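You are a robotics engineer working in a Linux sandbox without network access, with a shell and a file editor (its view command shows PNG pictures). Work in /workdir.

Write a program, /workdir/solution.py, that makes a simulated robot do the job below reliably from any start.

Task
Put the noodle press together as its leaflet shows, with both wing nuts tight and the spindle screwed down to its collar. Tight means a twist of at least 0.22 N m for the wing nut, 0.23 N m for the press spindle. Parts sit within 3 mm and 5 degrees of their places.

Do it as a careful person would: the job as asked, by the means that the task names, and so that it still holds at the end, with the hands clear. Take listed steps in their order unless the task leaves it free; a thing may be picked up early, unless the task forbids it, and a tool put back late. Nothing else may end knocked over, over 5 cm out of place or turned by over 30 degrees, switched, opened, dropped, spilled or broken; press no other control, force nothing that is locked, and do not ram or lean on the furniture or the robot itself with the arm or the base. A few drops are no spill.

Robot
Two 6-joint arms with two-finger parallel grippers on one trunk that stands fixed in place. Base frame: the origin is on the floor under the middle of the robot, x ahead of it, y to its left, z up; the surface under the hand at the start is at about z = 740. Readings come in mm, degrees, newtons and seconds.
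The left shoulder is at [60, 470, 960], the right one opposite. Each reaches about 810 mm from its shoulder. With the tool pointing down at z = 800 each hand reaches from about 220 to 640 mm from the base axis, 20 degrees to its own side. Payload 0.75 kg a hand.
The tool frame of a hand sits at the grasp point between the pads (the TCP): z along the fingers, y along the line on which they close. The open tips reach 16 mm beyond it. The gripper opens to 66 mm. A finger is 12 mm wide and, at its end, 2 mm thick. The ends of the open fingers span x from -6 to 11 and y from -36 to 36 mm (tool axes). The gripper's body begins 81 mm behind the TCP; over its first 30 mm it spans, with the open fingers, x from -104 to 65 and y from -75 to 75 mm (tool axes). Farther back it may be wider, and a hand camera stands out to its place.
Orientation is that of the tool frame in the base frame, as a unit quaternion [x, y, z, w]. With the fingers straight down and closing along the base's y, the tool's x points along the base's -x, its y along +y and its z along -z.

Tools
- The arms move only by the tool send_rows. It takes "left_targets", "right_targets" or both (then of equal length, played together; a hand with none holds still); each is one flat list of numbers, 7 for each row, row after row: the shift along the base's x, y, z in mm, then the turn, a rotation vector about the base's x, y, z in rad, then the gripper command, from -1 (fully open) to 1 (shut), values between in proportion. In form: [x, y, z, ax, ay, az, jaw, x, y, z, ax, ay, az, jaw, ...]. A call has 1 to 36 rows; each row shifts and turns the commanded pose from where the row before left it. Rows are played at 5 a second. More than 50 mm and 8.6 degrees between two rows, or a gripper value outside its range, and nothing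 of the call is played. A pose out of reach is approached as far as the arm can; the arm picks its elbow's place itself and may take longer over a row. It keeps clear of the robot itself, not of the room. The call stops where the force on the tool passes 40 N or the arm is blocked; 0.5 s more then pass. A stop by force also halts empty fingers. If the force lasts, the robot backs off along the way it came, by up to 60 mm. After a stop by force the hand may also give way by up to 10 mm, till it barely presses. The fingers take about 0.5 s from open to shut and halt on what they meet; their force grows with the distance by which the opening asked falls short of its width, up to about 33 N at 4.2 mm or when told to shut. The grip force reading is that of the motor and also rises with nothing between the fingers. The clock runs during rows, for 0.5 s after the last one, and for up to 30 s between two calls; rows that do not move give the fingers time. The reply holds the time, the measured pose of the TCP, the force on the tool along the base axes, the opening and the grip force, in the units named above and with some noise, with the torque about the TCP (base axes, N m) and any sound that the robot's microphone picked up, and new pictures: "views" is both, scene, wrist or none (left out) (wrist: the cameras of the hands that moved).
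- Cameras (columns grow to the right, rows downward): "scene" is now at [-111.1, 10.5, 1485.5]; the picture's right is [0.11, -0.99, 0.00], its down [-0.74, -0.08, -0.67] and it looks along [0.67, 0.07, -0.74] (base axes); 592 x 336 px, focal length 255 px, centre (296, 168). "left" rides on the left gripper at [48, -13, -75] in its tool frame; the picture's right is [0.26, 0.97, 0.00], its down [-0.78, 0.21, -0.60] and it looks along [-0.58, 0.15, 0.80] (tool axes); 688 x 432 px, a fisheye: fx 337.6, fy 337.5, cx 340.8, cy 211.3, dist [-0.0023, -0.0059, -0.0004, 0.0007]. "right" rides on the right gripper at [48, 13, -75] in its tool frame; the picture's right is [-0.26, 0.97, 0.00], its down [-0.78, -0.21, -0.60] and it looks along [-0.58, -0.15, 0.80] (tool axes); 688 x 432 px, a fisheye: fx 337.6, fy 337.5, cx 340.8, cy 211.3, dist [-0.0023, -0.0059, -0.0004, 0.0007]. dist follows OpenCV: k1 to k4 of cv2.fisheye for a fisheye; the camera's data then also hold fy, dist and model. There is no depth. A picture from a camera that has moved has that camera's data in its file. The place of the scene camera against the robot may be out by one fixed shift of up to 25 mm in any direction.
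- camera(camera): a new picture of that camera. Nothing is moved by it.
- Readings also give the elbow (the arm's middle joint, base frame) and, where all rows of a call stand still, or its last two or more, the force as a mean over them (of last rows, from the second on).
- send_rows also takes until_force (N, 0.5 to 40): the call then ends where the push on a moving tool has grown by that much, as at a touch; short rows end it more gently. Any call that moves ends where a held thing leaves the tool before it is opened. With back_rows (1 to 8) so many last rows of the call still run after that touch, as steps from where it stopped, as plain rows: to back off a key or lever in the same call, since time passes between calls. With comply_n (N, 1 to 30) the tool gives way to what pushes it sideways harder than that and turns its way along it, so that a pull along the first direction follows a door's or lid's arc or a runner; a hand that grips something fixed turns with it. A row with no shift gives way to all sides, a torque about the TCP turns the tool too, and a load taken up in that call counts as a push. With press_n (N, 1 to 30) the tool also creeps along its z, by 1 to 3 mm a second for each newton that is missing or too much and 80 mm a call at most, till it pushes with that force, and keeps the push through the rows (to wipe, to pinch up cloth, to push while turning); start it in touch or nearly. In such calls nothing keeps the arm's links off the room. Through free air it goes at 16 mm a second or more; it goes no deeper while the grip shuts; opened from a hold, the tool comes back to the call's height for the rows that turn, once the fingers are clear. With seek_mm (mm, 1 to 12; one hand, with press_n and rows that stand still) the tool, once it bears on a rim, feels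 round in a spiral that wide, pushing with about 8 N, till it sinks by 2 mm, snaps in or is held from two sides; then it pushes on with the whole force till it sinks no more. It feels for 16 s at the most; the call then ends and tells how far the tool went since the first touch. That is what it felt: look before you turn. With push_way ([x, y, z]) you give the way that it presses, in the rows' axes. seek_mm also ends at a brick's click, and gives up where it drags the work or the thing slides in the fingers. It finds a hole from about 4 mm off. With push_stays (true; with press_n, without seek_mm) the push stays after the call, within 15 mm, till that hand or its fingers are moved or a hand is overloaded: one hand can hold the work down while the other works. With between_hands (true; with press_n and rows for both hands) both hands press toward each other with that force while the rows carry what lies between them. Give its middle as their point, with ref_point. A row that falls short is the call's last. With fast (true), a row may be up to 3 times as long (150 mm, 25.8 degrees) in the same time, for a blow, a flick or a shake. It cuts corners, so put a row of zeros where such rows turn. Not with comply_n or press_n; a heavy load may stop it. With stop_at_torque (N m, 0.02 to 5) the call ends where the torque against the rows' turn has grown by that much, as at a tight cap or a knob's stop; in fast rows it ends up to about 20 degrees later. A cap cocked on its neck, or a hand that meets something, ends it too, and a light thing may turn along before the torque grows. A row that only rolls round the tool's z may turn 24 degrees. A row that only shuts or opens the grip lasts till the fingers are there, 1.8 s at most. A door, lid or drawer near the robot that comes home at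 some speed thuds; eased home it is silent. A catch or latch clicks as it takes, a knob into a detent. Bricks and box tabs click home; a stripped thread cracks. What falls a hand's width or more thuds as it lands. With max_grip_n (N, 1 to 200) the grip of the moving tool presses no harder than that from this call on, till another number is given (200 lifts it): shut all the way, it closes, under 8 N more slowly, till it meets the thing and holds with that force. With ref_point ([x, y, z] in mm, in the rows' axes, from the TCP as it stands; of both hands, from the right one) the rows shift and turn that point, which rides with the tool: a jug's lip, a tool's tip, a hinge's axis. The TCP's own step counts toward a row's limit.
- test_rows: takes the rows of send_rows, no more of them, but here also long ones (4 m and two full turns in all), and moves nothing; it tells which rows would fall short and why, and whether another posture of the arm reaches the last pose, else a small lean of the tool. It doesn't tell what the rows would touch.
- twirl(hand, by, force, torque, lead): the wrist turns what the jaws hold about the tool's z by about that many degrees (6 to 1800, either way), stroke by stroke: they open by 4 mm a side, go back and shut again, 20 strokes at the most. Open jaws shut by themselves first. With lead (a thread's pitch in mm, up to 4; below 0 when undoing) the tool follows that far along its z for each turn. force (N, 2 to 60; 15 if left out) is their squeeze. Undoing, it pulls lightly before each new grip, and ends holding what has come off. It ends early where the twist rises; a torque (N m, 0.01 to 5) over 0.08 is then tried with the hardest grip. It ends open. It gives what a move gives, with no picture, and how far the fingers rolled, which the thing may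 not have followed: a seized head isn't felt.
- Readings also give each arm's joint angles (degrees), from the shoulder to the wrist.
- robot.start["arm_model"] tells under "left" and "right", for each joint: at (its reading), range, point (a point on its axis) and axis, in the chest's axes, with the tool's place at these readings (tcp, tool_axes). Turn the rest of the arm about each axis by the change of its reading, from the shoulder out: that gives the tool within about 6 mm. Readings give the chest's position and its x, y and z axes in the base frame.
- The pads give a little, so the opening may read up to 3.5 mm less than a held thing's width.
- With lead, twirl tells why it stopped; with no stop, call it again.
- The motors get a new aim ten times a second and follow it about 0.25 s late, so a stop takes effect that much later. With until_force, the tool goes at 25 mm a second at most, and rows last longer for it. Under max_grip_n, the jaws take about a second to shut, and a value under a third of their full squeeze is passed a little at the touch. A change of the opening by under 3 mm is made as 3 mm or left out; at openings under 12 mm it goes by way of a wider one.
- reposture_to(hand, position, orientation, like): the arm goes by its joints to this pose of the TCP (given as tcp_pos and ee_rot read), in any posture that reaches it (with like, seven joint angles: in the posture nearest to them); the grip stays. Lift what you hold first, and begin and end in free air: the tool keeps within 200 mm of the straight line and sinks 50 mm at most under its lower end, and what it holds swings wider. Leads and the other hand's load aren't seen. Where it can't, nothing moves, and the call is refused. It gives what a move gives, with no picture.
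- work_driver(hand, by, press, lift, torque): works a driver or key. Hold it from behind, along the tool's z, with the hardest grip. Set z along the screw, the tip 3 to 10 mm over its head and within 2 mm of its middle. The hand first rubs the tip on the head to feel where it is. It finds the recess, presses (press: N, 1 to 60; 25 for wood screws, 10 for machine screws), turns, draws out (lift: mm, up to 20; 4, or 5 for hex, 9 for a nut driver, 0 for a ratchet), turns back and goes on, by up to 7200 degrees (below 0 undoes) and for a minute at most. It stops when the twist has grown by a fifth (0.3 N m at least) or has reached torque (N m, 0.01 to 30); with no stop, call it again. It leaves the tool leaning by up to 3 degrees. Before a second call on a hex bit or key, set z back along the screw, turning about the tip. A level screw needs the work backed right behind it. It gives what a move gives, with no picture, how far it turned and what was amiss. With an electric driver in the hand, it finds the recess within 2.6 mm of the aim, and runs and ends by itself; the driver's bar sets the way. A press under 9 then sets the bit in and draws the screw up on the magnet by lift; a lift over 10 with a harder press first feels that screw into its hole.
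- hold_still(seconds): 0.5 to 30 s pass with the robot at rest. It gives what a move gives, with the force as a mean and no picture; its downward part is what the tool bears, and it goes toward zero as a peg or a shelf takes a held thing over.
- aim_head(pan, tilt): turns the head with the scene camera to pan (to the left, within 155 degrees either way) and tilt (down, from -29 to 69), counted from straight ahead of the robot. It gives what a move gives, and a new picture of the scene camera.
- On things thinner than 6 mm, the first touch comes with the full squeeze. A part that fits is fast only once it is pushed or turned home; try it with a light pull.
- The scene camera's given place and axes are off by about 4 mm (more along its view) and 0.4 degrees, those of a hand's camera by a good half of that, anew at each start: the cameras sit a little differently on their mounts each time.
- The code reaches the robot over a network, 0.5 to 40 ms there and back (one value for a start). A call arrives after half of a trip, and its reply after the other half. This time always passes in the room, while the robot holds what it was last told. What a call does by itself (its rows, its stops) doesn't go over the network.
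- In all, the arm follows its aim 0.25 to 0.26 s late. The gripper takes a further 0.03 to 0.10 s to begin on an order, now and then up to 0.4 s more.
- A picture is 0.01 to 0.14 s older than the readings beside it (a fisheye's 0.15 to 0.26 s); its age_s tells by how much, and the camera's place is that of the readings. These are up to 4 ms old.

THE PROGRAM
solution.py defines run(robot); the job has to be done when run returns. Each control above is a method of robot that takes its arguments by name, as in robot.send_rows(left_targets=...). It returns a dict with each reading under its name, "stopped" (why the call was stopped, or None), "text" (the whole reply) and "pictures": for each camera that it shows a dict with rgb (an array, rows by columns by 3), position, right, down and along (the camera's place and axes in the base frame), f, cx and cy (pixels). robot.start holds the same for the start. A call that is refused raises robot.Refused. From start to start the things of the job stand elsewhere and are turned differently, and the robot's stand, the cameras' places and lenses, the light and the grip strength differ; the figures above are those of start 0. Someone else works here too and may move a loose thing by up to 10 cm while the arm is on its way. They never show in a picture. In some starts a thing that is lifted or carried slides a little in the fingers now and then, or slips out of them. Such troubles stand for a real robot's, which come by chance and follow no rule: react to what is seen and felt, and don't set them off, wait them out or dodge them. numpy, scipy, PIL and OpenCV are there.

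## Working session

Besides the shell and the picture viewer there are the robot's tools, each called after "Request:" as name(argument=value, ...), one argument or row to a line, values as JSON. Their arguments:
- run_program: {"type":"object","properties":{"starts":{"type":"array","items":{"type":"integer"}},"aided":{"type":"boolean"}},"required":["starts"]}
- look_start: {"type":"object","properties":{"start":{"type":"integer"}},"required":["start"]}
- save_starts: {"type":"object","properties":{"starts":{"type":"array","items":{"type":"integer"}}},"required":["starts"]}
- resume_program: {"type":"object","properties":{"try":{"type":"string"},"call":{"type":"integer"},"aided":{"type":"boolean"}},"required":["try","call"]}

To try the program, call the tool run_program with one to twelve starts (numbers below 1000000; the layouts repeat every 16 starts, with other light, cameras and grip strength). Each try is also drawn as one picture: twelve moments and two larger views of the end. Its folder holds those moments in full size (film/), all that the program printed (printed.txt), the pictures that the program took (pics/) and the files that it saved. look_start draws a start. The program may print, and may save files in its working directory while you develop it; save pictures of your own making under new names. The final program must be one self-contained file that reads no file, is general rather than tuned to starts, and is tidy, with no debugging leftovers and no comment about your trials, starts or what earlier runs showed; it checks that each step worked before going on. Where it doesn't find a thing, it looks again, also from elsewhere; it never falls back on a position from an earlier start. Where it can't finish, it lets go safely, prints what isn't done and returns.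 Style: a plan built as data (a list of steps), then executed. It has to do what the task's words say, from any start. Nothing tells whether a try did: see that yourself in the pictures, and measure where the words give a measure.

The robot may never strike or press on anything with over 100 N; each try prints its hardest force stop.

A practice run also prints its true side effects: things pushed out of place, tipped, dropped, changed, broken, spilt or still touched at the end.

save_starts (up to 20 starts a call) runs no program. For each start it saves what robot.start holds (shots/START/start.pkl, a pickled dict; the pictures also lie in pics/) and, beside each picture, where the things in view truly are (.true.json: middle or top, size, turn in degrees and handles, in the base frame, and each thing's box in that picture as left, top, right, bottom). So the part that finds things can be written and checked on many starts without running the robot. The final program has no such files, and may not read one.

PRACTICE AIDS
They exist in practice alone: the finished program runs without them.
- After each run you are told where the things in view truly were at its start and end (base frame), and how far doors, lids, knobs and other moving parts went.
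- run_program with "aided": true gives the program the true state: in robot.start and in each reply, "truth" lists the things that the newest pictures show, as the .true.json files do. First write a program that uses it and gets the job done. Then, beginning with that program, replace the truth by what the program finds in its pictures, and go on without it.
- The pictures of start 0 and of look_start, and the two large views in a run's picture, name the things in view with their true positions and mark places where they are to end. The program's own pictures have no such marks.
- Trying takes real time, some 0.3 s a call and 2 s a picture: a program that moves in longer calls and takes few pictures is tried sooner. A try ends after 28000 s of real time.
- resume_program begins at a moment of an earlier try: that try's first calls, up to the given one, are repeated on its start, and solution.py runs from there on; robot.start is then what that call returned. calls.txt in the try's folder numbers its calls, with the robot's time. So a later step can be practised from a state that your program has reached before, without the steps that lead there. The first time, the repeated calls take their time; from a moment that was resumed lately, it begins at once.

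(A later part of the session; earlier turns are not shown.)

```bash
cd /workdir && cat src/b_shapes.py src/c_kit.py src/d_vision.py
```

```text
# -------------------------------------------------------------------- shapes
NOTHING, GREY, RED, YELLOW, BLACK, WHITE = range(6)
SKIN = 0.15  # solids are this much smaller than their edges, so that an edge doesn't hide itself


def cylinder_span(o, d, centre, radius, z0, z1):
    """Where rays o + t d enter and leave a cylinder along z."""
    ox, oy = o[0] - centre[0], o[1] - centre[1]
    a = d[:, 0] ** 2 + d[:, 1] ** 2 + 1e-12
    b = (ox * d[:, 0] + oy * d[:, 1]) / a
    square = b * b - (ox * ox + oy * oy - radius * radius) / a
    half = np.sqrt(np.maximum(square, 0))
    dz = np.where(np.abs(d[:, 2]) < 1e-9, 1e-9, d[:, 2])
    ta, tb = (z0 - o[2]) / dz, (z1 - o[2]) / dz
    enter = np.maximum(-b - half, np.minimum(ta, tb))
    leave = np.minimum(-b + half, np.maximum(ta, tb))
    return enter, np.where(square > 0, leave, -np.inf)


def planes_span(o, d, normals, offsets):
    """Where rays o + t d enter and leave the convex solid normals . p <= offsets."""
    speed = d @ normals.T
    speed = np.where(np.abs(speed) < 1e-9, 1e-9, speed)
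    t = (offsets - normals @ o) / speed
    return np.where(speed < 0, t, -np.inf).max(1), np.where(speed > 0, t, np.inf).min(1)


class Shape:
    """A rigid thing: edge samples to match in pictures, and solids for hiding and for collisions."""

    def __init__(self, spacing=1.0):
        self.spacing = spacing
        self.samples = np.zeros((0, 15))  # point, tangent, length, radius, two face normals, weight
        self.solids = []
        self.corners = np.zeros((0, 3))

    def _add(self, points, tangents, length, radius=0, faces=(0,) * 6, weight=1.0):
        block = np.zeros((len(points), 15))
        block[:, :3], block[:, 3:6], block[:, 6], block[:, 7] = points, tangents, length, radius
        block[:, 8:14], block[:, 14] = faces, weight
        self.samples = np.vstack([self.samples, block])

    def line(self, a, b, radius=0, faces=(0,) * 6, margin=0.6, **how):
        """A straight edge or, with a radius, the two outlines of a rod."""
        a, b = np.array(a, float), np.array(b, float)
        length = np.linalg.norm(b - a)
        n = max(2, int(length / self.spacing))
        points = a + np.linspace(margin, length - margin, n)[:, None] * unit(b - a)
        for side in ([1, -1] if radius else [0]):
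            self._add(points, unit(b - a), length / n, side * radius, faces, **how)

    def ring(self, centre, z, radius, **how):
        n = max(24, int(2 * np.pi * radius / min(self.spacing, 1.0)))
        c, s = np.cos(np.arange(n) * 2 * np.pi / n), np.sin(np.arange(n) * 2 * np.pi / n)
        self._add(np.c_[centre[0] + radius * c, centre[1] + radius * s, np.full(n, z)],
                  np.c_[-s, c, 0 * c], 2 * np.pi * radius / n, **how)
        return self

    def _solid(self, kind, data, holes, colour, corners):
        self.solids.append((kind, data, holes, colour))
        self.corners = np.vstack([self.corners, corners])
        self.centre = (self.corners.min(0) + self.corners.max(0)) / 2
        self.radius = np.linalg.norm(self.corners - self.centre, axis=1).max()
        return self

    def drum(self, radius, z0, z1, colour, centre=(0, 0), bore=None, rings=(True, True), **how):
        """A cylinder along z; bore is (radius, from, to)."""
        self.line((*centre, z0), (*centre, z1), radius, **how)
        for z, shown in zip((z0, z1), rings):
            if shown:
                self.ring(centre, z, radius, **how)
        holes = []
        if bore:
            holes = [(centre, bore[0], bore[1] - 5 * (bore[1] <= z0), bore[2] + 5 * (bore[2] >= z1))]
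            for z in bore[1:]:
                self.ring(centre, z, bore[0], **how)
        corners = [(centre[0] + radius * np.cos(a), centre[1] + radius * np.sin(a), z)
                   for a in np.arange(8) * np.pi / 4 for z in (z0, z1)]
        return self._solid("drum", (centre, radius, z0, z1), holes, colour, corners)

    def box(self, low, high, colour, rounding=0, holes=(), **how):
        """A box; holes are (x, y, radius) and go through it along z."""
        ends = np.array([low, high], float)
        normals, offsets = [*np.eye(3), *-np.eye(3)], [*ends[1], *-ends[0]]
        for k in range(3):
            i, j = (k + 1) % 3, (k + 2) % 3
            for si in (0, 1):
                for sj in (0, 1):
                    ni, nj = np.eye(3)[i] * (2 * si - 1), np.eye(3)[j] * (2 * sj - 1)
                    edge = np.zeros((2, 3))
                    edge[:, i], edge[:, j], edge[:, k] = ends[si, i], ends[sj, j], ends[:, k]
                    self.line(*(edge - rounding * (ni + nj)), rounding, (*ni, *nj), 0.6 + rounding, **how)
                    if rounding:
                        normals.append(unit(ni + nj))
                        offsets.append(normals[-1] @ edge[0] - 0.6 * rounding)
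        for x, y, radius in holes:
            for z in ends[:, 2]:
                self.ring((x, y), z, radius, weight=2.0)
        holes = [((x, y), radius, low[2] - 5, high[2] + 5) for x, y, radius in holes]
        corners = [(x, y, z) for x in ends[:, 0] for y in ends[:, 1] for z in ends[:, 2]]
        return self._solid("planes", (np.array(normals), np.array(offsets)), holes, colour, corners)

    def hull(self, points, colour):
        """A convex solid round the points, without edges."""
        planes = np.unique(ConvexHull(points).equations.round(6), axis=0)
        return self._solid("planes", (planes[:, :3], -planes[:, 3]), [], colour, points)

    def cast(self, o, d, grow=0.0):
        """Distance to, and colour of, the first solid along each of the rays from o."""
        depth, colour = np.full(len(d), np.inf), np.zeros(len(d), int)
        along = d @ (self.centre - o)
        near = np.flatnonzero(np.sum((self.centre - o) ** 2) - np.maximum(along, 0) ** 2 < (self.radius + grow + 2) ** 2)
        if not len(near):
            return depth, colour
        d, grow = d[near], grow - SKIN
        for kind, data, holes, its_colour in self.solids:
            if kind == "drum":
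                enter, leave = cylinder_span(o, d, data[0], data[1] + grow, data[2] - grow, data[3] + grow)
            else:
                enter, leave = planes_span(o, d, data[0], data[1] + grow)
            for centre, radius, z0, z1 in holes:
                h0, h1 = cylinder_span(o, d, centre, max(radius - grow, 0), z0 + grow, z1 - grow)
                enter = np.where((h0 <= enter) & (enter < h1), h1, enter)
            hit = (enter < leave) & (enter > 0) & (enter < depth[near])
            depth[near[hit]], colour[near[hit]] = enter[hit], its_colour
        return depth, colour

    def distance(self, points):
        """A lower bound of each point's distance to the shape (below 0 inside)."""
        best = np.full(len(points), np.inf)
        for kind, data, _, _ in self.solids:
            if kind == "drum":
                out = np.hypot(points[:, 0] - data[0][0], points[:, 1] - data[0][1]) - data[1]
                up = np.maximum(data[2] - points[:, 2], points[:, 2] - data[3])
                gap = np.where((out > 0) & (up > 0), np.hypot(out, up), np.maximum(out, up))
            else:
                gap = (points @ data[0].T - data[1]).max(1)
            best = np.minimum(best, gap)
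        return best

    def surface(self, reach):
        """Points on the surface, so that none of it is farther than about reach from one of them."""
        low, high = self.corners.min(0), self.corners.max(0)
        grid = np.meshgrid(*(np.arange(a - reach, b + reach, reach / 2.5) for a, b in zip(low, high)))
        points = np.stack(grid, -1).reshape(-1, 3)
        points = points[np.abs(self.distance(points) - reach / 4) < reach / 4]
        for _ in range(4):
            gap = self.distance(points)
            points = points - gap[:, None] * unit(np.array([self.distance(points + 0.01 * a) - gap for a in (X, Y, Z)]).T)
        points = np.vstack([self.corners, points[np.argsort(-np.linalg.norm(points - self.centre, axis=1))]])
        tree, covered, chosen = cKDTree(points), np.zeros(len(points), bool), []
        for k, point in enumerate(points):
            if not covered[k] or k < len(self.corners):
                chosen.append(point)
                covered[tree.query_ball_point(point, reach)] = True
        return np.array(chosen)

    def edges_from(self, eye):
        """The edge samples as seen from a point, hidden ones included."""
        s = self.samples
        curved = np.flatnonzero(s[:, 7])
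        if not len(curved):
            return s
        s = s.copy()
        c = s[curved]
        to_eye = eye - c[:, :3]
        to_eye -= np.sum(to_eye * c[:, 3:6], 1, keepdims=True) * c[:, 3:6]
        lean = np.minimum(np.abs(c[:, 7]) / np.linalg.norm(to_eye, axis=1), 1)[:, None]
        normal = lean * unit(to_eye) + np.sign(c[:, 7:8]) * np.sqrt(1 - lean ** 2) * np.cross(c[:, 3:6], unit(to_eye))
        s[curved, :3] += np.abs(c[:, 7:8]) * normal
        keep = np.ones(len(s), bool)
        keep[curved] = (np.sum(normal * c[:, 8:11], 1) >= 0) & (np.sum(normal * c[:, 11:14], 1) >= 0) & (lean[:, 0] < 1)
        return s[keep]


# ------------------------------------------------------------------- the kit
# Each thing's origin is the middle of its underside (the board's: of its top); long things lie along y.
ROD = 70.0  # how far the rods stand from the middle of the base


def base_shape():
    shape = Shape(2.0)
    shape.box((-60, -105, 0), (60, 105, 18.4), RED, 3.3)
    for y in (ROD, -ROD):
        shape.drum(10.8, 24.4, 75, RED, (0, y), rings=(False, True), weight=0.6)
        shape.ring((0, y), 18.4, 15.8, weight=0.6)
        shape.drum(3.8, 75, 210, GREY, (0, y), rings=(False, True))
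    return shape


def nut_shape():
    shape = Shape(0.7).drum(9, 0.5, 12.25, YELLOW, bore=(5.1, 0.5, 12.25))
    outline = np.array([(8.7, 3.6), (19.75, 9.5), (19.75, 22), (12, 22), (8.7, 15)])
    for side in (1, -1):
        faces = [np.c_[side * outline[:, 0], np.full(5, y), outline[:, 1]] for y in (2, -2)]
        shape.hull(np.vstack(faces), YELLOW)
        for face in faces:
            for a, b in zip(face, face[1:]):
                shape.line(a, b)
        for a, b in zip(faces[0][1:4], faces[1][1:4]):
            shape.line(a, b)
    return shape


KIT = {
    "base": base_shape(),
    "board": Shape(5.0).box((-170, -370, -12), (170, 370, 0), GREY, 4, weight=0.5),
    "stand": Shape(2.0).box((-35, -75, 0), (35, 75, 10), YELLOW, 2).drum(17.8, 10, 46, YELLOW, (0, -50), weight=0.6),
    "cradle": Shape().box((-31, -88, 0), (31, 88, 14), GREY, holes=[(0, ROD, 4.6), (0, -ROD, 4.6), (0, 0, 24.3)]),
    "die": Shape().drum(22.5, 0, 8, YELLOW, rings=(True, False)).drum(29, 8, 24, YELLOW, bore=(25.4, 10.5, 24)),
    "barrel": Shape().drum(24.4, 0, 75, GREY, bore=(21.4, 0, 75)),
    "piston": Shape().drum(20.5, 0, 56.25, WHITE).drum(19.75, 56.25, 58, WHITE, rings=(False, True), weight=0.5)
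                     .ring((0, 0), 58, 7.75, weight=0.5),
    "sleeve": Shape().drum(10.7, 0, 90, BLACK, bore=(5.1, 0, 90)),
    "bar": Shape().box((-16, -88, 0), (16, 88, 16), RED, holes=[(0, ROD, 4.5), (0, -ROD, 4.5), (0, 0, 6)]),
    "nut": nut_shape(),
    "spindle": Shape().box((-8, -34, 64.5), (8, 34, 82), YELLOW, 5).drum(8.7, 36, 43, GREY).drum(5.8, 0, 64.5, GREY, rings=(True, False)),
}


def kind_of(name):
    return name.split()[0]


def shape_of(name):
    return KIT[kind_of(name)]


def finger_shape(side):
    """A finger, with the inner edge of its tip in the plane y = 0 of the tool frame."""
    shape, mirror = Shape(0.5), np.array([1, side, 1])
    tip = np.array([(-1.34, 0, 16.3), (8.35, 0, 16.4), (8.35, 2.3, 16.4), (-1.34, 2.3, 16.3)]) * mirror
    knuckle = np.array([(-21.5, 5.6, -39), (19.7, 5.6, -39), (19.7, 25.6, -39), (-21.5, 22, -39)]) * mirror
    shape.hull(np.vstack([tip, knuckle]), BLACK)
    shape.hull(np.array([(x, y, z) for x in (-22, 25) for y, z in ((4, -39), (30, -39), (0, -81), (35, -81))]) * mirror, BLACK)
    shape.line(tip[0], tip[1], margin=1.5)
    for corner, share in ((0, 0.83), (2, 0.48)):
        shape.line(tip[corner], tip[corner] + share * (knuckle[corner] - tip[corner]), margin=1.5)
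    return shape


FINGERS = {side: finger_shape(side) for side in (1, -1)}


def palm_shape():
    """The gripper's body in the tool frame: rail, motor, the tall block on its back, and the camera."""
    shape = Shape(4.0)
    for low, high in (((-28, -75, -115), (25, 75, -81)), ((-30, -32, -220), (28, 32, -115)),
                      ((-60, -15, -135), (-28, 15, -108)), ((25, -21, -100), (62, 21, -70))):
        shape.box(low, high, BLACK)
    shape.hull(np.array([(x, y, z) for x, z in ((-104, -86), (-55, -108), (-55, -135), (-104, -135)) for y in (-23, 23)]), BLACK)
    return shape


def block(low, high):
    return Shape(20.0).box(low, high, BLACK)


PALM = palm_shape()
LINK = block((-28, -28, -20), (28, 28, 300))


# -------------------------------------------------------------------- vision
def ramp(x, low, high):
    return np.clip((x - low) / (high - low), 0, 1)


def sample(image, uv):
    """The image's values at an array of (column, row) places."""
    flat = np.ascontiguousarray(uv.reshape(-1, uv.shape[-2], 2), np.float32)
    values = cv2.remap(image, flat, None, cv2.INTER_LINEAR, borderMode=cv2.BORDER_REPLICATE)
    return values.reshape(uv.shape[:-1] + image.shape[2:])


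def edge_field(rgb):
    """Edge strength (0 to 1) times the cosine and sine of twice the edge's angle."""
    gx, gy = (cv2.Sobel(rgb, cv2.CV_32F, *order, scale=1 / 8) for order in ((1, 0), (0, 1)))
    xx, yy, xy = (gx * gx).mean(2), (gy * gy).mean(2), (gx * gy).mean(2)
    field = cv2.GaussianBlur(np.dstack([xx - yy, 2 * xy]), (0, 0), 0.8)
    return field / (cv2.GaussianBlur(xx + yy, (0, 0), 0.8)[..., None] + 25)


class View:
    """A picture, its lens, and the pose of its camera."""

    def __init__(self, picture):
        self.rgb = cv2.GaussianBlur(np.asarray(picture["rgb"], np.float32), (0, 0), 0.6)
        self.size = np.array(self.rgb.shape[1::-1])
        self.focal = np.array([picture["f"], picture.get("fy", picture["f"])], float)
        self.middle = np.array([picture["cx"], picture["cy"]], float)
        self.dist = picture["dist"] if picture.get("model") == "fisheye" else None
        axes = np.array([picture["right"], picture["down"], picture["along"]]).T
        self.pose = pose(picture["position"], Rotation.from_matrix(axes).as_matrix())
        self.blockers = []  # (shape, pose, margin) of robot parts in the picture
        self._cache = {}

    def _bend(self, theta):
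        t = theta * theta
        return 1 + t * (self.dist[0] + t * (self.dist[1] + t * (self.dist[2] + t * self.dist[3])))

    def project(self, points):
        p = (points - self.pose[:3, 3]) @ self.pose[:3, :3]
        if self.dist is None:
            return p[..., :2] / np.maximum(p[..., 2:], 1e-3) * self.focal + self.middle
        r = np.hypot(p[..., 0], p[..., 1]) + 1e-9
        theta = np.arctan2(r, p[..., 2])
        return p[..., :2] * (theta * self._bend(np.minimum(theta, 1.4)) / r)[..., None] * self.focal + self.middle

    def rays(self, uv):
        xy = (uv - self.middle) / self.focal
        if self.dist is None:
            return unit(np.c_[xy, np.ones(len(xy))]) @ self.pose[:3, :3].T
        theta = bent = np.linalg.norm(xy, axis=1)
        for _ in range(3):
            theta = bent / self._bend(theta)
        return np.c_[unit(xy) * np.sin(theta)[:, None], np.cos(theta)] @ self.pose[:3, :3].T

    def inside(self, uv, border=4):
        ok = np.all((uv > border) & (uv < self.size - 1 - border), -1)
        return ok if self.dist is None else ok & (np.linalg.norm(uv - self.middle, axis=-1) < 1.02 * self.focal[0] - border)

    def likeness(self):
        """For each pixel and each colour of the kit, how well they agree (0 to 1)."""
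        if "likeness" not in self._cache:
            coarse = self.rgb[::4, ::4].reshape(-1, 3)
            level = coarse.mean(1)
            plain = coarse[(level > 60) & (level < 225) & (np.ptp(coarse, axis=1) < 0.25 * level)]
            cast = np.median(plain / plain.mean(1, keepdims=True), 0) if len(plain) > 200 else np.ones(3)
            r, g, b = cv2.split(cv2.GaussianBlur(self.rgb, (0, 0), 0.7) / cast.astype(np.float32))
            level = np.maximum(r, g) + 20
            red = ramp((r - np.maximum(g, b)) / level, 0.15, 0.3) * ramp((g - b) / (np.abs(r - b) + 1), 0.45, 0.3)
            yellow = ramp((np.minimum(r, g) - b) / level, 0.12, 0.25) * (1 - red)
            grey = 1 - np.maximum(red, yellow)
            black = ramp(np.maximum(r, g), 110, 55)
            white = grey * ramp(np.minimum(r, b), 70, 150)
            self._cache["likeness"] = np.dstack([np.ones_like(r), grey, red, yellow, black, white]).astype(np.float32)
        return self._cache["likeness"]

    def patches(self, colour, blur):
        """How much of a colour there is round each pixel."""
        if (colour, blur) not in self._cache:
            self._cache[colour, blur] = cv2.GaussianBlur(self.likeness()[..., colour], (0, 0), blur)
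        return self._cache[colour, blur]

    def fields(self, blur):
        """Blurred maps for the coarse search: edge direction, and the slopes of redness and yellowness."""
        if blur not in self._cache:
            if "edges" not in self._cache:
                self._cache["edges"] = edge_field(self.rgb)
            edges = cv2.GaussianBlur(self._cache["edges"], (0, 0), blur) * np.float32(0.7 * np.hypot(blur, 1.5))
            edges /= np.maximum(np.linalg.norm(edges, axis=2, keepdims=True), 1)
            maps = [edges]
            for colour in (RED, YELLOW):
                soft = cv2.GaussianBlur(self.likeness()[..., colour], (0, 0), blur) * np.float32(2.5 * blur / 8)
                maps.append(np.dstack([cv2.Sobel(soft, cv2.CV_32F, 1, 0), cv2.Sobel(soft, cv2.CV_32F, 0, 1)]))
            self._cache[blur] = maps
        return self._cache[blur]

    def cast(self, bodies, rays):
        """Distance to, and colour of, the first of the (shape, pose) bodies along each ray."""
        depth, colour = np.full(len(rays), np.inf), np.zeros(len(rays), int)
        for shape, T, *margin in bodies:
            t, c = shape.cast(apply(inv(T), self.pose[:3, 3]), rays @ T[:3, :3], *margin)
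            colour, depth = np.where(t < depth, c, colour), np.minimum(t, depth)
        return depth, colour


class Edges:
    """The edges of some bodies that a view should show."""

    def __init__(self, view, bodies, others=(), step=3.0):
        self.view = view
        eye = view.pose[:3, 3]
        rows = []
        for shape, T in bodies:
            s = shape.edges_from(apply(inv(T), eye))
            rows.append(np.c_[apply(T, s[:, :3]), s[:, 3:6] @ T[:3, :3].T, s[:, [6, 14]]])
        s = np.vstack(rows)
        uv = view.project(s[:, :3])
        along = (view.project(s[:, :3] + 0.1 * s[:, 3:6]) - uv) * 10
        pixels = np.minimum(np.linalg.norm(along, axis=1) * s[:, 6], step) * view.inside(uv)
        keep = np.flatnonzero(np.diff(np.floor(np.cumsum(pixels) / step + 1e-6), prepend=0) > 0)
        s, uv, normal = s[keep], uv[keep], unit(along[keep])[:, ::-1] * (1, -1)
        solid = [*bodies, *others]
        depth = np.linalg.norm(s[:, :3] - eye, axis=1)
        seen = view.cast(solid + view.blockers, unit(s[:, :3] - eye))[0] > depth - 0.3
        s, self.uv, self.normal = s[seen], uv[seen], normal[seen]
        self.points, self.weight = s[:, :3], s[:, 7]
        beside = np.vstack([self.uv - 2 * self.normal, self.uv + 2 * self.normal])
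        self.sides = view.cast(solid, view.rays(beside))[1].reshape(2, -1)

    def __len__(self):
        return len(self.points)

    def motion(self, frame):
        """Pixels that each sample moves for a small twist of the bodies in that frame (n x 2 x 6)."""
        axes = frame[:3, :3].T
        moves = [np.broadcast_to(a, self.points.shape) for a in axes]
        moves += [np.cross(a, self.points - frame[:3, 3]) for a in axes]
        steps = np.array([0.01] * 3 + [1e-4] * 3)[:, None, None]
        return ((self.view.project(self.points + np.array(moves) * steps) - self.uv) / steps).transpose(1, 2, 0)

    def coarse_scores(self, shifts, blur):
        """How well the edges match for each of many sets of pixel shifts (m x n x 2)."""
        edges, *slopes = self.view.fields(blur)
        uv = self.uv + shifts
        nx, ny = self.normal.T
        score = np.sum(sample(edges, uv) * np.c_[nx * nx - ny * ny, 2 * nx * ny].astype(np.float32), 2) @ self.weight
        for colour, slope in zip((RED, YELLOW), slopes):
            rise = (self.sides[1] == colour) * 1.0 - (self.sides[0] == colour)
            k = np.flatnonzero(rise)
            if len(k):
                score += 1.5 * np.sum(sample(slope, uv[:, k]) * self.normal[k], 2) @ (rise * self.weight)[k]
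        return score

    def match(self, reach):
        """For each sample, the offset along its normal to the likeliest edge, and that edge's quality (0 to 1)."""
        n = int(np.ceil(reach)) + 3
        offsets = np.arange(-n, n + 1)
        line = self.uv[:, None] + offsets[None, :, None] * self.normal[:, None]
        sideways = self.normal[:, None, ::-1] * (1.5, -1.5)
        left, middle, right = (sample(self.view.rgb, line + k * sideways) for k in (-1, 0, 1))
        colours = (left + middle + right) / 3
        across = np.sqrt(np.mean(np.gradient(colours, axis=1) ** 2, 2))
        along = np.sqrt(np.mean((right - left) ** 2, 2)) / 3
        quality = across ** 2 / (across ** 2 + 12 + 3 * along ** 2)
        rows, columns = np.arange(len(self))[:, None], np.arange(len(offsets))
        pixel = np.clip(np.rint(line), 0, self.view.size - 1).astype(int)
        likeness = self.view.likeness()[pixel[..., 1], pixel[..., 0]]
        for side, shift in ((0, -2), (1, 2)):
            there, mine, other = np.clip(columns + shift, 0, 2 * n), self.sides[side][:, None], self.sides[1 - side][:, None]
            agrees = likeness[rows, there, mine]
            outline = (mine != other) & ((other == RED) | (other == YELLOW))
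            quality *= (0.25 + 0.75 * agrees) * (1 - 0.6 * outline * likeness[rows, there, other])
        peak = np.zeros(across.shape, bool)
        peak[:, 1:-1] = (across[:, 1:-1] >= across[:, :-2]) & (across[:, 1:-1] > across[:, 2:])
        best = np.argmax(quality * peak * across ** 0.15 * np.exp(-0.5 * (offsets / reach) ** 2), 1).clip(1, 2 * n - 1)
        rows = rows[:, 0]
        a, b, c = across[rows, best - 1], across[rows, best], across[rows, best + 1]
        offset = offsets[best] + np.clip(0.5 * (a - c) / np.minimum(a - 2 * b + c, -1e-6), -0.5, 0.5)
        return offset, (quality * peak)[rows, best]


class Fit:
    """Bodies, moved together so that their edges lie on those of one or more views.

    The motion is twist(spread @ z) in the given frame, with z standard normal beforehand.
    """
    PIXEL_NOISE = 1.5  # well over a sample's own scatter: neighbours share their errors

    def __init__(self, views, bodies, frame, spread, others=(), z=None):
        self.views, self.bodies, self.frame, self.spread, self.others = views, bodies, frame, spread, others
        self.z = np.zeros(spread.shape[1]) if z is None else z
        self.information = np.zeros((len(self.z),) * 2)
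        self.support = self.expected = 0.0

    @property
    def motion(self):
        return self.frame @ twist(self.spread @ self.z) @ inv(self.frame)

    @property
    def pose(self):
        return self.motion @ self.bodies[0][1]

    @property
    def share(self):
        """The share of the expected edges that were found."""
        return self.support / (self.expected + 5)

    def edges(self, step=3.0):
        motion = self.motion
        bodies = [(shape, motion @ T) for shape, T in self.bodies]
        found = [Edges(view, bodies, self.others, step) for view in self.views]
        frame = pose(apply(motion, self.frame[:3, 3]), self.frame[:3, :3])
        return [(e, e.motion(frame) @ self.spread) for e in found if len(e)]

    def refine(self, reaches=(4, 2.5, 1.5)):
        for reach in reaches:
            found = self.edges()
            if not found:
                break
            slope = np.vstack([np.einsum("nk,nkj->nj", e.normal, J) for e, J in found])
            offset, quality = np.hstack([e.match(reach) for e, _ in found])
            weight = np.hstack([e.weight for e, _ in found])
            change = np.zeros(len(self.z))
            for scale in reach * np.array([1, 0.7, 0.5, 0.4, 0.4]):
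                miss = offset - slope @ change
                w = weight * quality / (1 + (miss / scale) ** 2) ** 2 / self.PIXEL_NOISE ** 2
                self.information = slope.T @ (w[:, None] * slope)
                change = np.linalg.solve(self.information + np.eye(len(change)), slope.T @ (w * offset) - self.z)
            self.z = self.z + change
            good = quality * np.exp(-0.5 * (offset - slope @ change) ** 2)
            self.support, self.expected = good @ weight, weight.sum()
        return self

    def search(self, tries=3):
        """Looks over the whole spread, coarse to fine, and refines the best few places."""
        found = self.edges()
        if not found:
            return self
        count = sum(len(e) for e, _ in found)
        found = self.edges(3.0 * max(1, count / 220)) or found
        slope = np.vstack([np.einsum("nk,nkj->nj", e.normal, J) for e, J in found])
        metric = slope.T @ slope / len(slope)
        pixels = np.sqrt(np.trace(metric))
        if pixels < 2:
            return self.refine()
        blurs = [b for b in (8, 4, 2) if b <= max(2, pixels / 2.5)]
        random = np.random.default_rng(0)

        def scores(dz, blur):
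            total = sum(e.coarse_scores(np.tensordot(dz, J, (1, 2)), blur) for e, J in found)
            return total / len(slope) - 0.004 * np.sum((self.z + dz) ** 2, 1)

        def distinct(dz, score, apart, most):
            chosen = []
            for _ in range(most):
                chosen.append(dz[np.argmax(score)])
                gap = dz - chosen[-1]
                score = np.where(np.sum(gap @ metric * gap, 1) < apart ** 2, -np.inf, score)
                if not np.isfinite(score.max()):
                    break
            return chosen

        dz = 1.3 * random.standard_normal((2000, len(self.z)))
        dz[0] = 0
        seeds = distinct(dz, scores(dz, blurs[0]), 1.2 * blurs[0], tries + 3)
        for blur in blurs:
            local = np.linalg.cholesky(np.linalg.inv(np.eye(len(self.z)) + 2 * metric / blur ** 2))
            best = []
            for seed in seeds:
                for width in (1.2, 0.6):
                    dz = seed + width * random.standard_normal((120, len(self.z))) @ local.T
                    score = scores(dz, blur)
                    seed = dz[np.argsort(score)[-8:]].mean(0)
                best.append((seed, score.max()))
            seeds = distinct(np.array([b[0] for b in best]), np.array([b[1] for b in best]), blur, len(best))
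        fits = [Fit(self.views, self.bodies, self.frame, self.spread, self.others, self.z + seed).refine()
                for seed in seeds[:tries]]
        return max(fits, key=lambda f: f.support - 0.3 * f.expected - 0.5 * f.z @ f.z)

    def covariance(self):
        """Of the twist in the frame."""
        return self.spread @ np.linalg.inv(self.information + np.eye(len(self.z))) @ self.spread.T


def spread_of(mm, degrees):
    """A spread with these standard deviations along and about the three axes."""
    sizes = np.r_[np.broadcast_to(mm, 3), np.radians(np.broadcast_to(degrees, 3))]
    return np.diag(sizes)[:, sizes > 0]
```

```bash
cd /workdir && cat src/h_rig.py src/l_wrench.py src/m_plan.py
```

```text
# -------------------------------------------------------- the robot, as a rig
FULL_OPENING = 66.0
STRAIGHT_DOWN = rot(Y, 180)


class Setback(Exception):
    """Something didn't go as planned; the step may be tried again."""


class Blocked(Setback):
    """There is no free way."""


class Lost(Setback):
    """A part isn't where it was believed to be."""


class Arm:
    """An arm's readings, and what it was last told.

    aim is where the joints would be if nothing held the hand back. They sag under the arm's weight, and friction
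    leaves each of them short by its play; side (-1 to 1) is where in the play it stands. bias is what else is amiss.
    """
    PLAY = np.radians([0.29, 0.08, 0.45, 0.18, 0.05, 0.40])
    SWING = np.radians([0.7, 1.0, 0.8, 1.0, 0.8, 0.8])  # a turn that surely frees a joint
    STIFFNESS = np.array([43, 265, 227, 10, 37, 10.4])  # N m for each radian
    WEIGHT = np.array([0, 13.1, 7.3, 0, 0, 0])  # N at the wrist that the motors leave to each joint's stiffness

    def __init__(self, hand, reply):
        self.hand = hand
        self.q = self.aim = read_joints(hand, reply)
        self.side, self.bias = np.zeros(6), np.zeros(6)
        self.opening, self.width = FULL_OPENING, reply[hand + "_gripper_width"]
        self.held, self.held_width = None, 0.0
        self.lens = View(reply["pictures"][hand])
        self.lens.pose = inv(forward(hand, self.q)) @ self.lens.pose
        self.mounts = [self.lens.pose]  # readings of the camera's pose in the tool frame
        self.asked = self.command()
        if np.linalg.norm(rotvec(self.asked[:3, :3] @ STRAIGHT_DOWN)) < 0.02:  # the rest of the lean is sag, too
            self.asked[:3, :3] = STRAIGHT_DOWN

    def sees(self, points):
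        """Which points (in the tool frame) the camera has in view, past the open fingers."""
        flat, eye = points.reshape(-1, 3), self.lens.pose[:3, 3]
        free = np.isinf(self.lens.cast([(*body, 2.0) for body in hand_bodies(np.eye(4), FULL_OPENING)[1:]], unit(flat - eye))[0])
        return (free & self.lens.inside(self.lens.project(flat), 15)).reshape(points.shape[:-1])

    def give(self):
        """How far the joints sag at their aim, and how much play they have there."""
        tools = forward(self.hand, self.aim + 1e-4 * np.eye(7, 6))
        tip, wrist = (10 * (z[:6] - z[6]) for z in (tools[:, 2, 3], tools[:, 2, 3] - TOOL * tools[:, 2, 2]))
        torque = self.WEIGHT * wrist + 0.8 * (tip - wrist) + 0.5 * bool(self.held) * tip
        return torque / self.STIFFNESS, self.PLAY + np.radians([0, 1.5, 0, 0, 0, 0]) * np.abs(wrist)

    def command(self):
        """The pose to ask for, so that the joints come to rest at their aim."""
        sag, play = self.give()
        return forward(self.hand, self.aim + self.bias + sag + play * self.side)

    def rows(self, path):
        """Rows that take the joints along a path of postures."""
        rows = []
        for q in path:
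            moves = np.abs(q - self.aim) * LEVERS > 0.12
            self.side, self.aim = np.where(moves, np.sign(q - self.aim), self.side), np.where(moves, q, self.aim)
            step = difference(self.command(), self.asked)
            only_rolls = np.linalg.norm(step[:3]) < 0.1 and np.linalg.norm(np.cross(step[3:], self.asked[:3, 2])) < 3e-4
            parts = 1 + int(max(np.linalg.norm(step[:3]) / 49.5, np.degrees(np.linalg.norm(step[3:])) / (23.5 if only_rolls else 8.55)))
            step = np.r_[np.round(step[:3] / parts, 1), np.round(step[3:] / parts, 4)]  # no finer than the robot counts
            self.asked = pose(self.asked[:3, 3] + parts * step[:3], Rotation.from_rotvec(parts * step[3:]).as_matrix() @ self.asked[:3, :3])
            rows += [[*step, 1 - 2 * self.opening / FULL_OPENING]] * parts
        return rows

    def stopped(self):
        """After a stop, rows count from the pose that keeps the tool where it is."""
        self.relax()
        self.asked = forward(self.hand, self.q + 0.76 * self.give()[0])

    def learn(self):
        """Puts what the joints fell short by, in free air, down to bias."""
        self.bias, self.aim = self.bias + self.aim - self.q, self.q

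    def relax(self):
        """From the next row on, the arm stays where it is and pushes nowhere."""
        self.aim, self.side = self.q, np.zeros(6)


def eased(length, step):
    """Shares of a way that start and end slowly and are at most one step apart."""
    n = int(np.ceil(length / step)) + 2 * (length > 0.5 * step) + (length == 0)
    speeds = np.minimum(np.minimum(np.arange(1, n + 1), np.arange(n, 0, -1) ** 1.5), 3)
    return np.cumsum(speeds) / speeds.sum()


def between(A, B, shares):
    """Poses on the straight way from A to B."""
    d = difference(B, A)
    return np.array([pose(A[:3, 3] + s * d[:3], Rotation.from_rotvec(s * d[3:]).as_matrix() @ A[:3, :3]) for s in shares])


class Rig:
    """Moves the arms, takes pictures, and keeps what is believed about the robot and the things around it."""

    def __init__(self, robot):
        self.robot, self.reply = robot, robot.start
        self.arms = {hand: Arm(hand, robot.start) for hand in HANDS}
        self.belief = Belief()
        self.keep_out = []  # (shape, pose) of spaces that the arms stay out of
        self.last_seen = {}  # for each part that is missing, a point near which it should be

    def call(self, name, **arguments):
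        self.reply = getattr(self.robot, name)(**arguments)
        for hand, arm in self.arms.items():
            q, arm.width = read_joints(hand, self.reply), self.reply[hand + "_gripper_width"]
            if np.abs(q - arm.q).max() > 1e-3:
                self.belief.moved(hand, np.linalg.norm(q - arm.q))
            arm.q = q
        return self.reply

    # Where things are.
    def tool(self, hand, x=None):
        return self.belief.tool(hand, self.arms[hand].q, x)

    def where(self, name, x=None):
        carrier = self.belief.carrier(name)
        frame = np.eye(4) if carrier is None else self.tool(carrier, x) if carrier in HANDS else self.where(carrier, x)
        return frame @ self.belief.local(name, x)

    def grip(self, hand):
        """The held part's pose in the tool frame."""
        return self.belief.local(self.arms[hand].held)

    def bodies(self, but=()):
        return [(shape_of(name), self.where(name)) for name in self.belief.anchors if name not in but]

    def middle(self, name):
        return apply(self.where(name), shape_of(name).centre) if name in self.belief.anchors else self.last_seen[name]

    def lose(self, name):
        """Gives up the belief about where a part is."""
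        self.last_seen[name] = self.middle(name)
        self.belief.anchors.pop(name, None)
        for arm in self.arms.values():
            if arm.held == name:
                arm.held = None

    def arm_bodies(self, hand, q=None):
        arm = self.arms[hand]
        forearm, tool = self.belief.links(hand, arm.q if q is None else q)
        upper = pose(shoulder(hand), align(Z, forearm[:3, 3] - shoulder(hand)))
        return hand_bodies(tool, arm.width) + [(LINK, forearm), (LINK, upper)]

    def obstacles(self, hand):
        return self.keep_out + self.bodies([self.arms[hand].held]) + self.arm_bodies(other(hand))

    def clearance(self, hand, opening=None, bodies=None):
        """A function that tells the room which an arm, with what it holds, has in each of some postures."""
        arm, bodies = self.arms[hand], bodies or self.obstacles(hand)

        def room(q):
            forearms, tools = self.belief.links(hand, q)
            least = hand_clearance(forearms, tools, opening or (arm.width if arm.held else max(arm.opening, 1)), bodies).min(0)
            if arm.held:
                least = np.minimum(least, PART_CLOUDS[kind_of(arm.held)].clearance(tools @ self.grip(hand), bodies))
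            return least

        return room

    # Moving.
    def send(self, hand, rows, **options):
        """True if the rows were played to their end."""
        arm = self.arms[hand]
        for part in np.array_split(rows, (len(rows) + 35) // 36):
            reply = self.call("send_rows", **{hand + "_targets": part.ravel().tolist()}, **options)
            name, done = arm.held, not (reply["stopped"] or "out of reach" in reply["text"] or "press_n" in options)
            if not done:
                arm.stopped()
            if name and ("left the tool" in (reply["stopped"] or "") or arm.width < 0.4 * arm.held_width):
                arm.stopped()
                self.lose(name)
                raise Lost("the %s has slipped out of the fingers" % name)
            if not done:
                return False
        return True

    def play(self, hand, path, still=1, touching=False, **options):
        """Sends an arm along a path. True if it wasn't stopped. With touching, a lag is put down to contact."""
        arm = self.arms[hand]
        done = self.send(hand, arm.rows([*path] + [path[-1] if len(path) else arm.aim] * still), **options)
        if done and not touching and len(path):
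            arm.learn()
        return done

    def travel(self, hand, goal, speed=40.0):
        """Takes an arm to a posture, round all that is in the way."""
        arm = self.arms[hand]
        ends, room = np.array([arm.aim, goal]), self.clearance(hand)
        room_at_ends = room(ends) - 0.5
        ceiling = max(*forward(hand, ends)[:, 2, 3], 1040) + (60 if arm.held else 300)

        def free(q):
            away = np.linalg.norm((q[:, None] - ends) * LEVERS, axis=2)
            needed = np.minimum((room_at_ends + 0.1 * away).min(1), ROOMY - 1)
            return (room(q) > needed) & (np.isfinite(strain(q)) | (away.min(1) < 60)) & (forward(hand, q)[:, 2, 3] < ceiling)

        way = find_way(arm.aim, goal, free)
        if way is None:
            raise Blocked("no free way for the %s arm" % hand)
        path = []
        for a, b in zip(way, way[1:]):
            tools = forward(hand, np.linspace(a, b, 11))
            steps = np.array([difference(B, A) for A, B in zip(tools, tools[1:])])
            length = 10 * max(np.linalg.norm(steps[:, :3], axis=1).max(), 380 * np.linalg.norm(steps[:, 3:], axis=1).max())
            path += [a + s * (b - a) for s in eased(length, speed)]
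        if not self.play(hand, path):
            raise Setback("the %s arm was stopped on its way" % hand)

    def line(self, hand, goal, speed=15.0):
        """The path that takes the tool straight to a pose."""
        start = self.belief.tool(hand, self.arms[hand].aim)
        d = difference(goal, start)
        length = max(np.linalg.norm(d[:3]), 200 * np.linalg.norm(d[3:]))
        return self.belief.joints(hand, between(start, goal, eased(length, speed)))

    def glide(self, hand, goal, speed=15.0, **options):
        return self.play(hand, self.line(hand, goal, speed), **options)

    def settle(self, hand, goal, within=1.2, tries=5, back=Z):
        """Brings the tool to a pose in free air. Each try comes in the same way, so that friction errs alike."""
        arm, q = self.arms[hand], self.belief.joints(hand, goal)
        away = self.belief.joints(hand, shifted(goal, 12 * back)) - q
        away = np.where(away < 0, -1, 1) * np.maximum(np.abs(away), arm.SWING)
        for _ in range(tries):
            d = difference(goal, self.tool(hand))
            height = d[:3] @ back
            if np.linalg.norm(d[:3] - height * back) < within and abs(height) < 2 * within and np.linalg.norm(d[3:]) < within / 80:
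                return True
            self.play(hand, [(arm.aim + q + away) / 2] + [q + share * away for share in (1, 1, 0.75, 0.5, 0.3, 0.15, 0.05, 0)])
        return False

    def stir(self, hand, down, sideways, rounds=2):
        """Pushes a part that is on its way in down with a light force, and to all sides in turn (N)."""
        arm = self.arms[hand]
        give = jacobian(hand, arm.q)[:3] / 1000 / arm.STIFFNESS
        angles = np.arange(12 * rounds) * np.pi / 6
        forces = [(sideways * np.cos(a), sideways * np.sin(a), -down) for a in angles] + [(0, 0, -down)]
        self.play(hand, arm.q + np.array(forces) @ give, touching=True)

    def fingers(self, hand, opening, pushing=False):
        """Opens or shuts the fingers. Unless it is to go on pushing, the arm relaxes first."""
        arm = self.arms[hand]
        if not pushing:
            arm.relax()
        rows = arm.rows([arm.aim])
        arm.opening = float(np.clip(opening, 0, FULL_OPENING))
        self.send(hand, rows + arm.rows([arm.aim] * 2))

    # Looking.
    def picture(self, camera, reply=None):
        """A view whose camera(x) gives its camera's pose for a state x of the belief."""
        if reply is None and camera == "scene":
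            reply = self.robot.camera(camera=camera)
        elif reply is None:
            self.play(camera, [], views="wrist")
            reply = self.reply
        view, belief = View(reply["pictures"][camera]), self.belief
        view.owner, view.found, view.tried = camera, {}, {}
        if camera == "scene":
            read = view.pose
            view.camera = lambda x: read @ twist(belief.part(camera, "mount", x))
        else:
            q, mounts = self.arms[camera].q, self.arms[camera].mounts
            mounts.append(inv(forward(camera, q)) @ view.pose)
            mount = mounts[0] @ twist(np.mean([untwist(inv(mounts[0]) @ T) for T in mounts], 0))
            view.camera = lambda x: belief.tool(camera, q, x) @ mount @ twist(belief.part(camera, "mount", x))
        return self.place(view)

    def place(self, view):
        view.pose = view.camera(self.belief.x)
        view.blockers = [(shape, T, 2.5) for hand in HANDS for shape, T in self.arm_bodies(hand)
                         if hand != view.owner or shape in FINGERS.values()]
        return view

    def gauge(self, view):
        """Corrects the place of a hand's camera by the outline of its own, empty fingers."""
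        hand = view.owner

        def measure(spread):
            fit = Fit([view], hand_bodies(self.tool(hand), self.arms[hand].width)[1:], self.tool(hand), spread).search()
            return fit if fit.share > 0.5 else None

        view.blockers = []
        fit = self.belief.observe(lambda x: inv(view.camera(x)) @ self.tool(hand, x), measure)
        self.place(view)
        return fit

    def see(self, view, name):
        """Corrects the belief by what a view shows of a thing. Gives the fit, or None if it didn't show."""
        shape = shape_of(name)

        def frame(x):
            return self.where(name, x) @ pose(shape.centre)

        def measure(spread):
            fit = Fit([view], [(shape, self.where(name))], frame(None), spread, self.bodies([name])).search()
            view.tried[name] = fit
            return fit if fit.support > (25 if name in ("base", "board") else 10) and fit.share > 0.27 and fit.z @ fit.z < 25 else None

        view.found[name] = self.belief.observe(lambda x: inv(view.camera(x)) @ frame(x), measure)
        self.place(view)
        return view.found[name]

    def look(self, camera, *names):
        """Takes a picture, and corrects the belief by the base and by the named things in it."""
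        view = self.picture(camera)
        for name in ("base", *names):
            self.see(view, name)
        return view


def other(hand):
    return HANDS[1 - HANDS.index(hand)]


# ------------------------------------------------------------------- screwing
class Wrench:
    """Screws a wing nut or the spindle down: the two fingers are the pins of a wrench, which the tool's roll turns.

    That also works with the tool leaning, as it must at the far end of the arm's reach.
    """
    # grip: the height on the part at which the pins bear; depth: how far their tips reach past it; pins: their opening;
    # clear, back: the opening and the retreat that free them for the way back; wings: the part's axis that they push on;
    # pitch and travel: of the thread; step: degrees for each row
    KINDS = {"nut": dict(grip=12.5, depth=4.5, pins=29, clear=66, back=0, wings=0, pitch=1.25, travel=7, step=7.2),
             "spindle": dict(grip=73, depth=19, pins=42, clear=42, back=46, wings=1, pitch=1.5, travel=6, step=4)}
    END, SWEEP, LIMIT = 125, 250, 170  # rolls: where a stroke ends, how long it is, and how far the wrist may go
    TIGHT = 0.38  # N m over the twist that it runs with; some of it is lost between fingers and wings

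    def __init__(self, rig, name):
        self.rig, self.name = rig, name
        self.__dict__.update(self.KINDS[kind_of(name)])
        self.home = SEATS[name][2] - self.travel
        self.height = min(rig.belief.local(name)[2, 3], SEATS[name][2])
        self.running = []  # the twist at the end of each free stroke
        cost, self.hand, self.lean = min(self.stances(), key=lambda stance: stance[0])
        if not np.isfinite(cost):
            raise Setback("the %s is out of reach" % name)
        self.arm = rig.arms[self.hand]

    def point(self, height=None):
        return apply(self.rig.where("base"), (*SEATS[self.name][:2], (height or self.height) + self.grip))

    def postures(self, hand, lean, point, back, rolls):
        q = self.rig.belief.joints(hand, pose(point, lean) @ pose((self.depth - 16.3 - back) * Z))
        return np.array([np.r_[q[:5], np.radians(roll)] for roll in rolls])

    def stances(self):
        """(cost, hand, the tool's lean) for all ways to stand over the part."""
        rig, rolls = self.rig, np.linspace(-self.END, self.END, 11)
        bodies = rig.keep_out + rig.bodies([self.name])
        for hand in HANDS:
            out = unit((self.point() - shoulder(hand)) * [1, 1, 0])
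            for tilt in range(0, 40, 2):
                lean = rot(np.cross(out, Z), tilt) @ np.c_[-out, np.cross(Z, out), -Z]
                q = np.vstack([self.postures(hand, lean, self.point(height), 0, rolls) for height in (self.home, self.height)])
                room = hand_clearance(*rig.belief.links(hand, q), self.clear, bodies).min()
                yield strain(q).max() + (tilt / 15) ** 2 + np.exp(-max(room, -3) / 3), hand, lean

    def posture(self, roll, back=0.0):
        return self.postures(self.hand, self.lean, self.point(), back, [roll])[0]

    def tool(self, roll, back=0.0):
        return self.rig.belief.tool(self.hand, self.posture(roll, back))

    def rolled(self):
        return np.degrees(self.arm.aim[5])

    def twist(self):
        return -np.array(self.rig.reply[self.hand + "_wrist_torque"]) @ self.rig.tool(self.hand)[:3, 2]

    def roll(self, to, step, **options):
        rolls = np.linspace(self.rolled(), to, 1 + max(1, int(np.ceil(abs(to - self.rolled()) / step))))[1:]
        return self.rig.play(self.hand, [np.r_[self.arm.aim[:5], np.radians(roll)] for roll in rolls], touching=True, **options)

    def across(self):
        """The roll at which the fingers stand on either side of the part's wings."""
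        wings = self.rig.where(self.name)[:3, self.wings]
        return min(range(-165, 15, 5), key=lambda roll: abs(self.tool(roll)[:3, 1] @ wings))

    def approach(self):
        rig, hand = self.rig, self.hand
        self.arm.opening = self.clear
        go(rig, hand, self.tool(self.across(), self.back + 30), [self.tool(roll) for roll in np.linspace(-self.END, self.END, 7)])
        rig.belief.loosen(self.name, "pose", spread_of((0.3, 0.3, 0.5), (0.3, 0.3, 10)))
        rig.look(hand, self.name)
        roll = self.across()
        rig.settle(hand, self.tool(roll, self.back + 4), 1.5, 3)
        rig.glide(hand, self.tool(roll, self.back), 3.0)

    def engage(self):
        """Brings the pins between the wings. Small corrections are not made against the joints' friction, which would overshoot."""
        rig, arm = self.rig, self.arm
        if self.back:
            rig.glide(self.hand, self.tool(self.rolled()), 12.0, touching=True)
        arm.aim, arm.side, arm.opening = self.posture(self.rolled()), np.zeros(6), self.pins
        rig.play(self.hand, [], still=2)
        return arm.width < self.pins + 4 and np.linalg.norm(difference(rig.tool(self.hand), self.tool(self.rolled()))[:3]) < 9

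    def release(self):
        """Takes the pins off the wings."""
        arm = self.arm
        if self.back:
            self.roll(self.rolled() - 30, 15)
            self.rig.glide(self.hand, self.tool(self.rolled(), self.back), 14.0, touching=True)
        else:
            self.roll(self.rolled() - 12, 12)
            arm.opening = self.clear
            self.rig.play(self.hand, [], still=1)
        arm.side = np.zeros(6)

    def stroke(self):
        """Turns the part as far as the wrist goes. True if it became tight on the way."""
        while not self.roll(self.END, self.step, stop_at_torque=0.13):
            free = np.clip(np.median(self.running or [0.15]), 0.08, 0.25)
            self.arm.aim = self.posture(self.rolled())
            for count in range(60):
                if self.rolled() > self.LIMIT:
                    return False
                self.roll(self.rolled() + 1.3, 2)
                if self.twist() > free + self.TIGHT:
                    return True
                if count > 5 and self.twist() < free + 0.08:
                    break
            if self.rolled() > self.END:
                return False
        self.running.append(self.twist())
        return False

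    def leave(self):
        self.rig.glide(self.hand, self.tool(self.rolled(), self.back + 40), 12.0)

    def run(self):
        self.approach()
        tight = False
        for _ in range(int(2 * self.travel / self.pitch) + 6):
            engaged = self.engage()
            tight = engaged and self.stroke()
            start = max(self.rolled() - self.SWEEP, -self.LIMIT)
            self.release()
            if tight or not engaged:
                break
            self.height = max(self.height - self.pitch / 2, self.home)
            self.roll(start, 20)
            self.arm.bias[:5] += 0.3 * (self.arm.aim - self.arm.q)[:5]
        self.leave()
        jolted(self.rig)
        if not tight:
            raise Setback("the %s didn't become tight" % self.name)


def screw(rig, name):
    """Puts a nut or the spindle on its thread, screws it tight, and sees that it is all the way down."""
    fit(rig, name)
    wrench = Wrench(rig, name)
    wrench.run()
    offset = seen_in_seat(rig, name)
    if offset is None or offset[2, 3] > 2.5 - wrench.travel:
        raise Setback("the %s is tight, but not down" % name)


# -------------------------------------------------------------------- the job
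PLAN = [
    ("find the press", find_press),
    ("find the parts", survey),
    ("fetch parts that will be hard to reach", fetch_early),
    ("slide the cradle plate down the rods", fit, "cradle"),
    ("set the die in the cradle, cup up", fit, "die"),
    ("stand the barrel in the die", fit, "barrel"),
    ("drop the piston into the barrel, seat up", fit, "piston"),
    ("put the first sleeve on its rod", fit, "sleeve left"),
    ("put the second sleeve on its rod", fit, "sleeve right"),
    ("lay the cross bar on the sleeves", fit, "bar"),
    ("screw the first wing nut tight", screw, "nut left"),
    ("screw the second wing nut tight", screw, "nut right"),
    ("screw the spindle down to its collar", screw, "spindle"),
]
TRIES = 6


def stand_clear(rig):
    """Puts down what the hands hold, and parks them."""
    for hand, arm in rig.arms.items():
        if rig.clearance(hand)(arm.q[None])[0] < 5:
            if not arm.held and arm.opening < 1:
                rig.fingers(hand, 25)
            rise_by(rig, hand, 40)
    for hand, arm in rig.arms.items():
        if arm.held:
            park(rig, other(hand))
            put_away(rig, hand)
    for hand in HANDS:
        park(rig, hand)


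def recover(rig):
    """Starts afresh after a setback, with empty hands and a new look at the press."""
    stand_clear(rig)
    if "base" in rig.belief.anchors:
        jolted(rig, 6)
        look_at_base(rig, call_nearer_hand(rig, rig.middle("base")))


def perform(rig, task, action, *arguments):
    """True if a step was done, at the first try or at a later one."""
    for attempt in range(TRIES):
        try:
            if attempt:
                recover(rig)
            action(rig, *arguments)
            return True
        except (Setback, rig.robot.Refused) as setback:
            print("Setback at '%s': %s." % (task, setback))
    return False


def run(robot):
    rig = Rig(robot)
    to_do = list(PLAN)
    while to_do and perform(rig, *to_do[0]):
        print("Done: %s." % to_do.pop(0)[0])
    for task, *_ in to_do:
        print("NOT done: %s." % task)
    if not perform(rig, "stand clear", stand_clear):
        print("NOT done: stand clear.")
```

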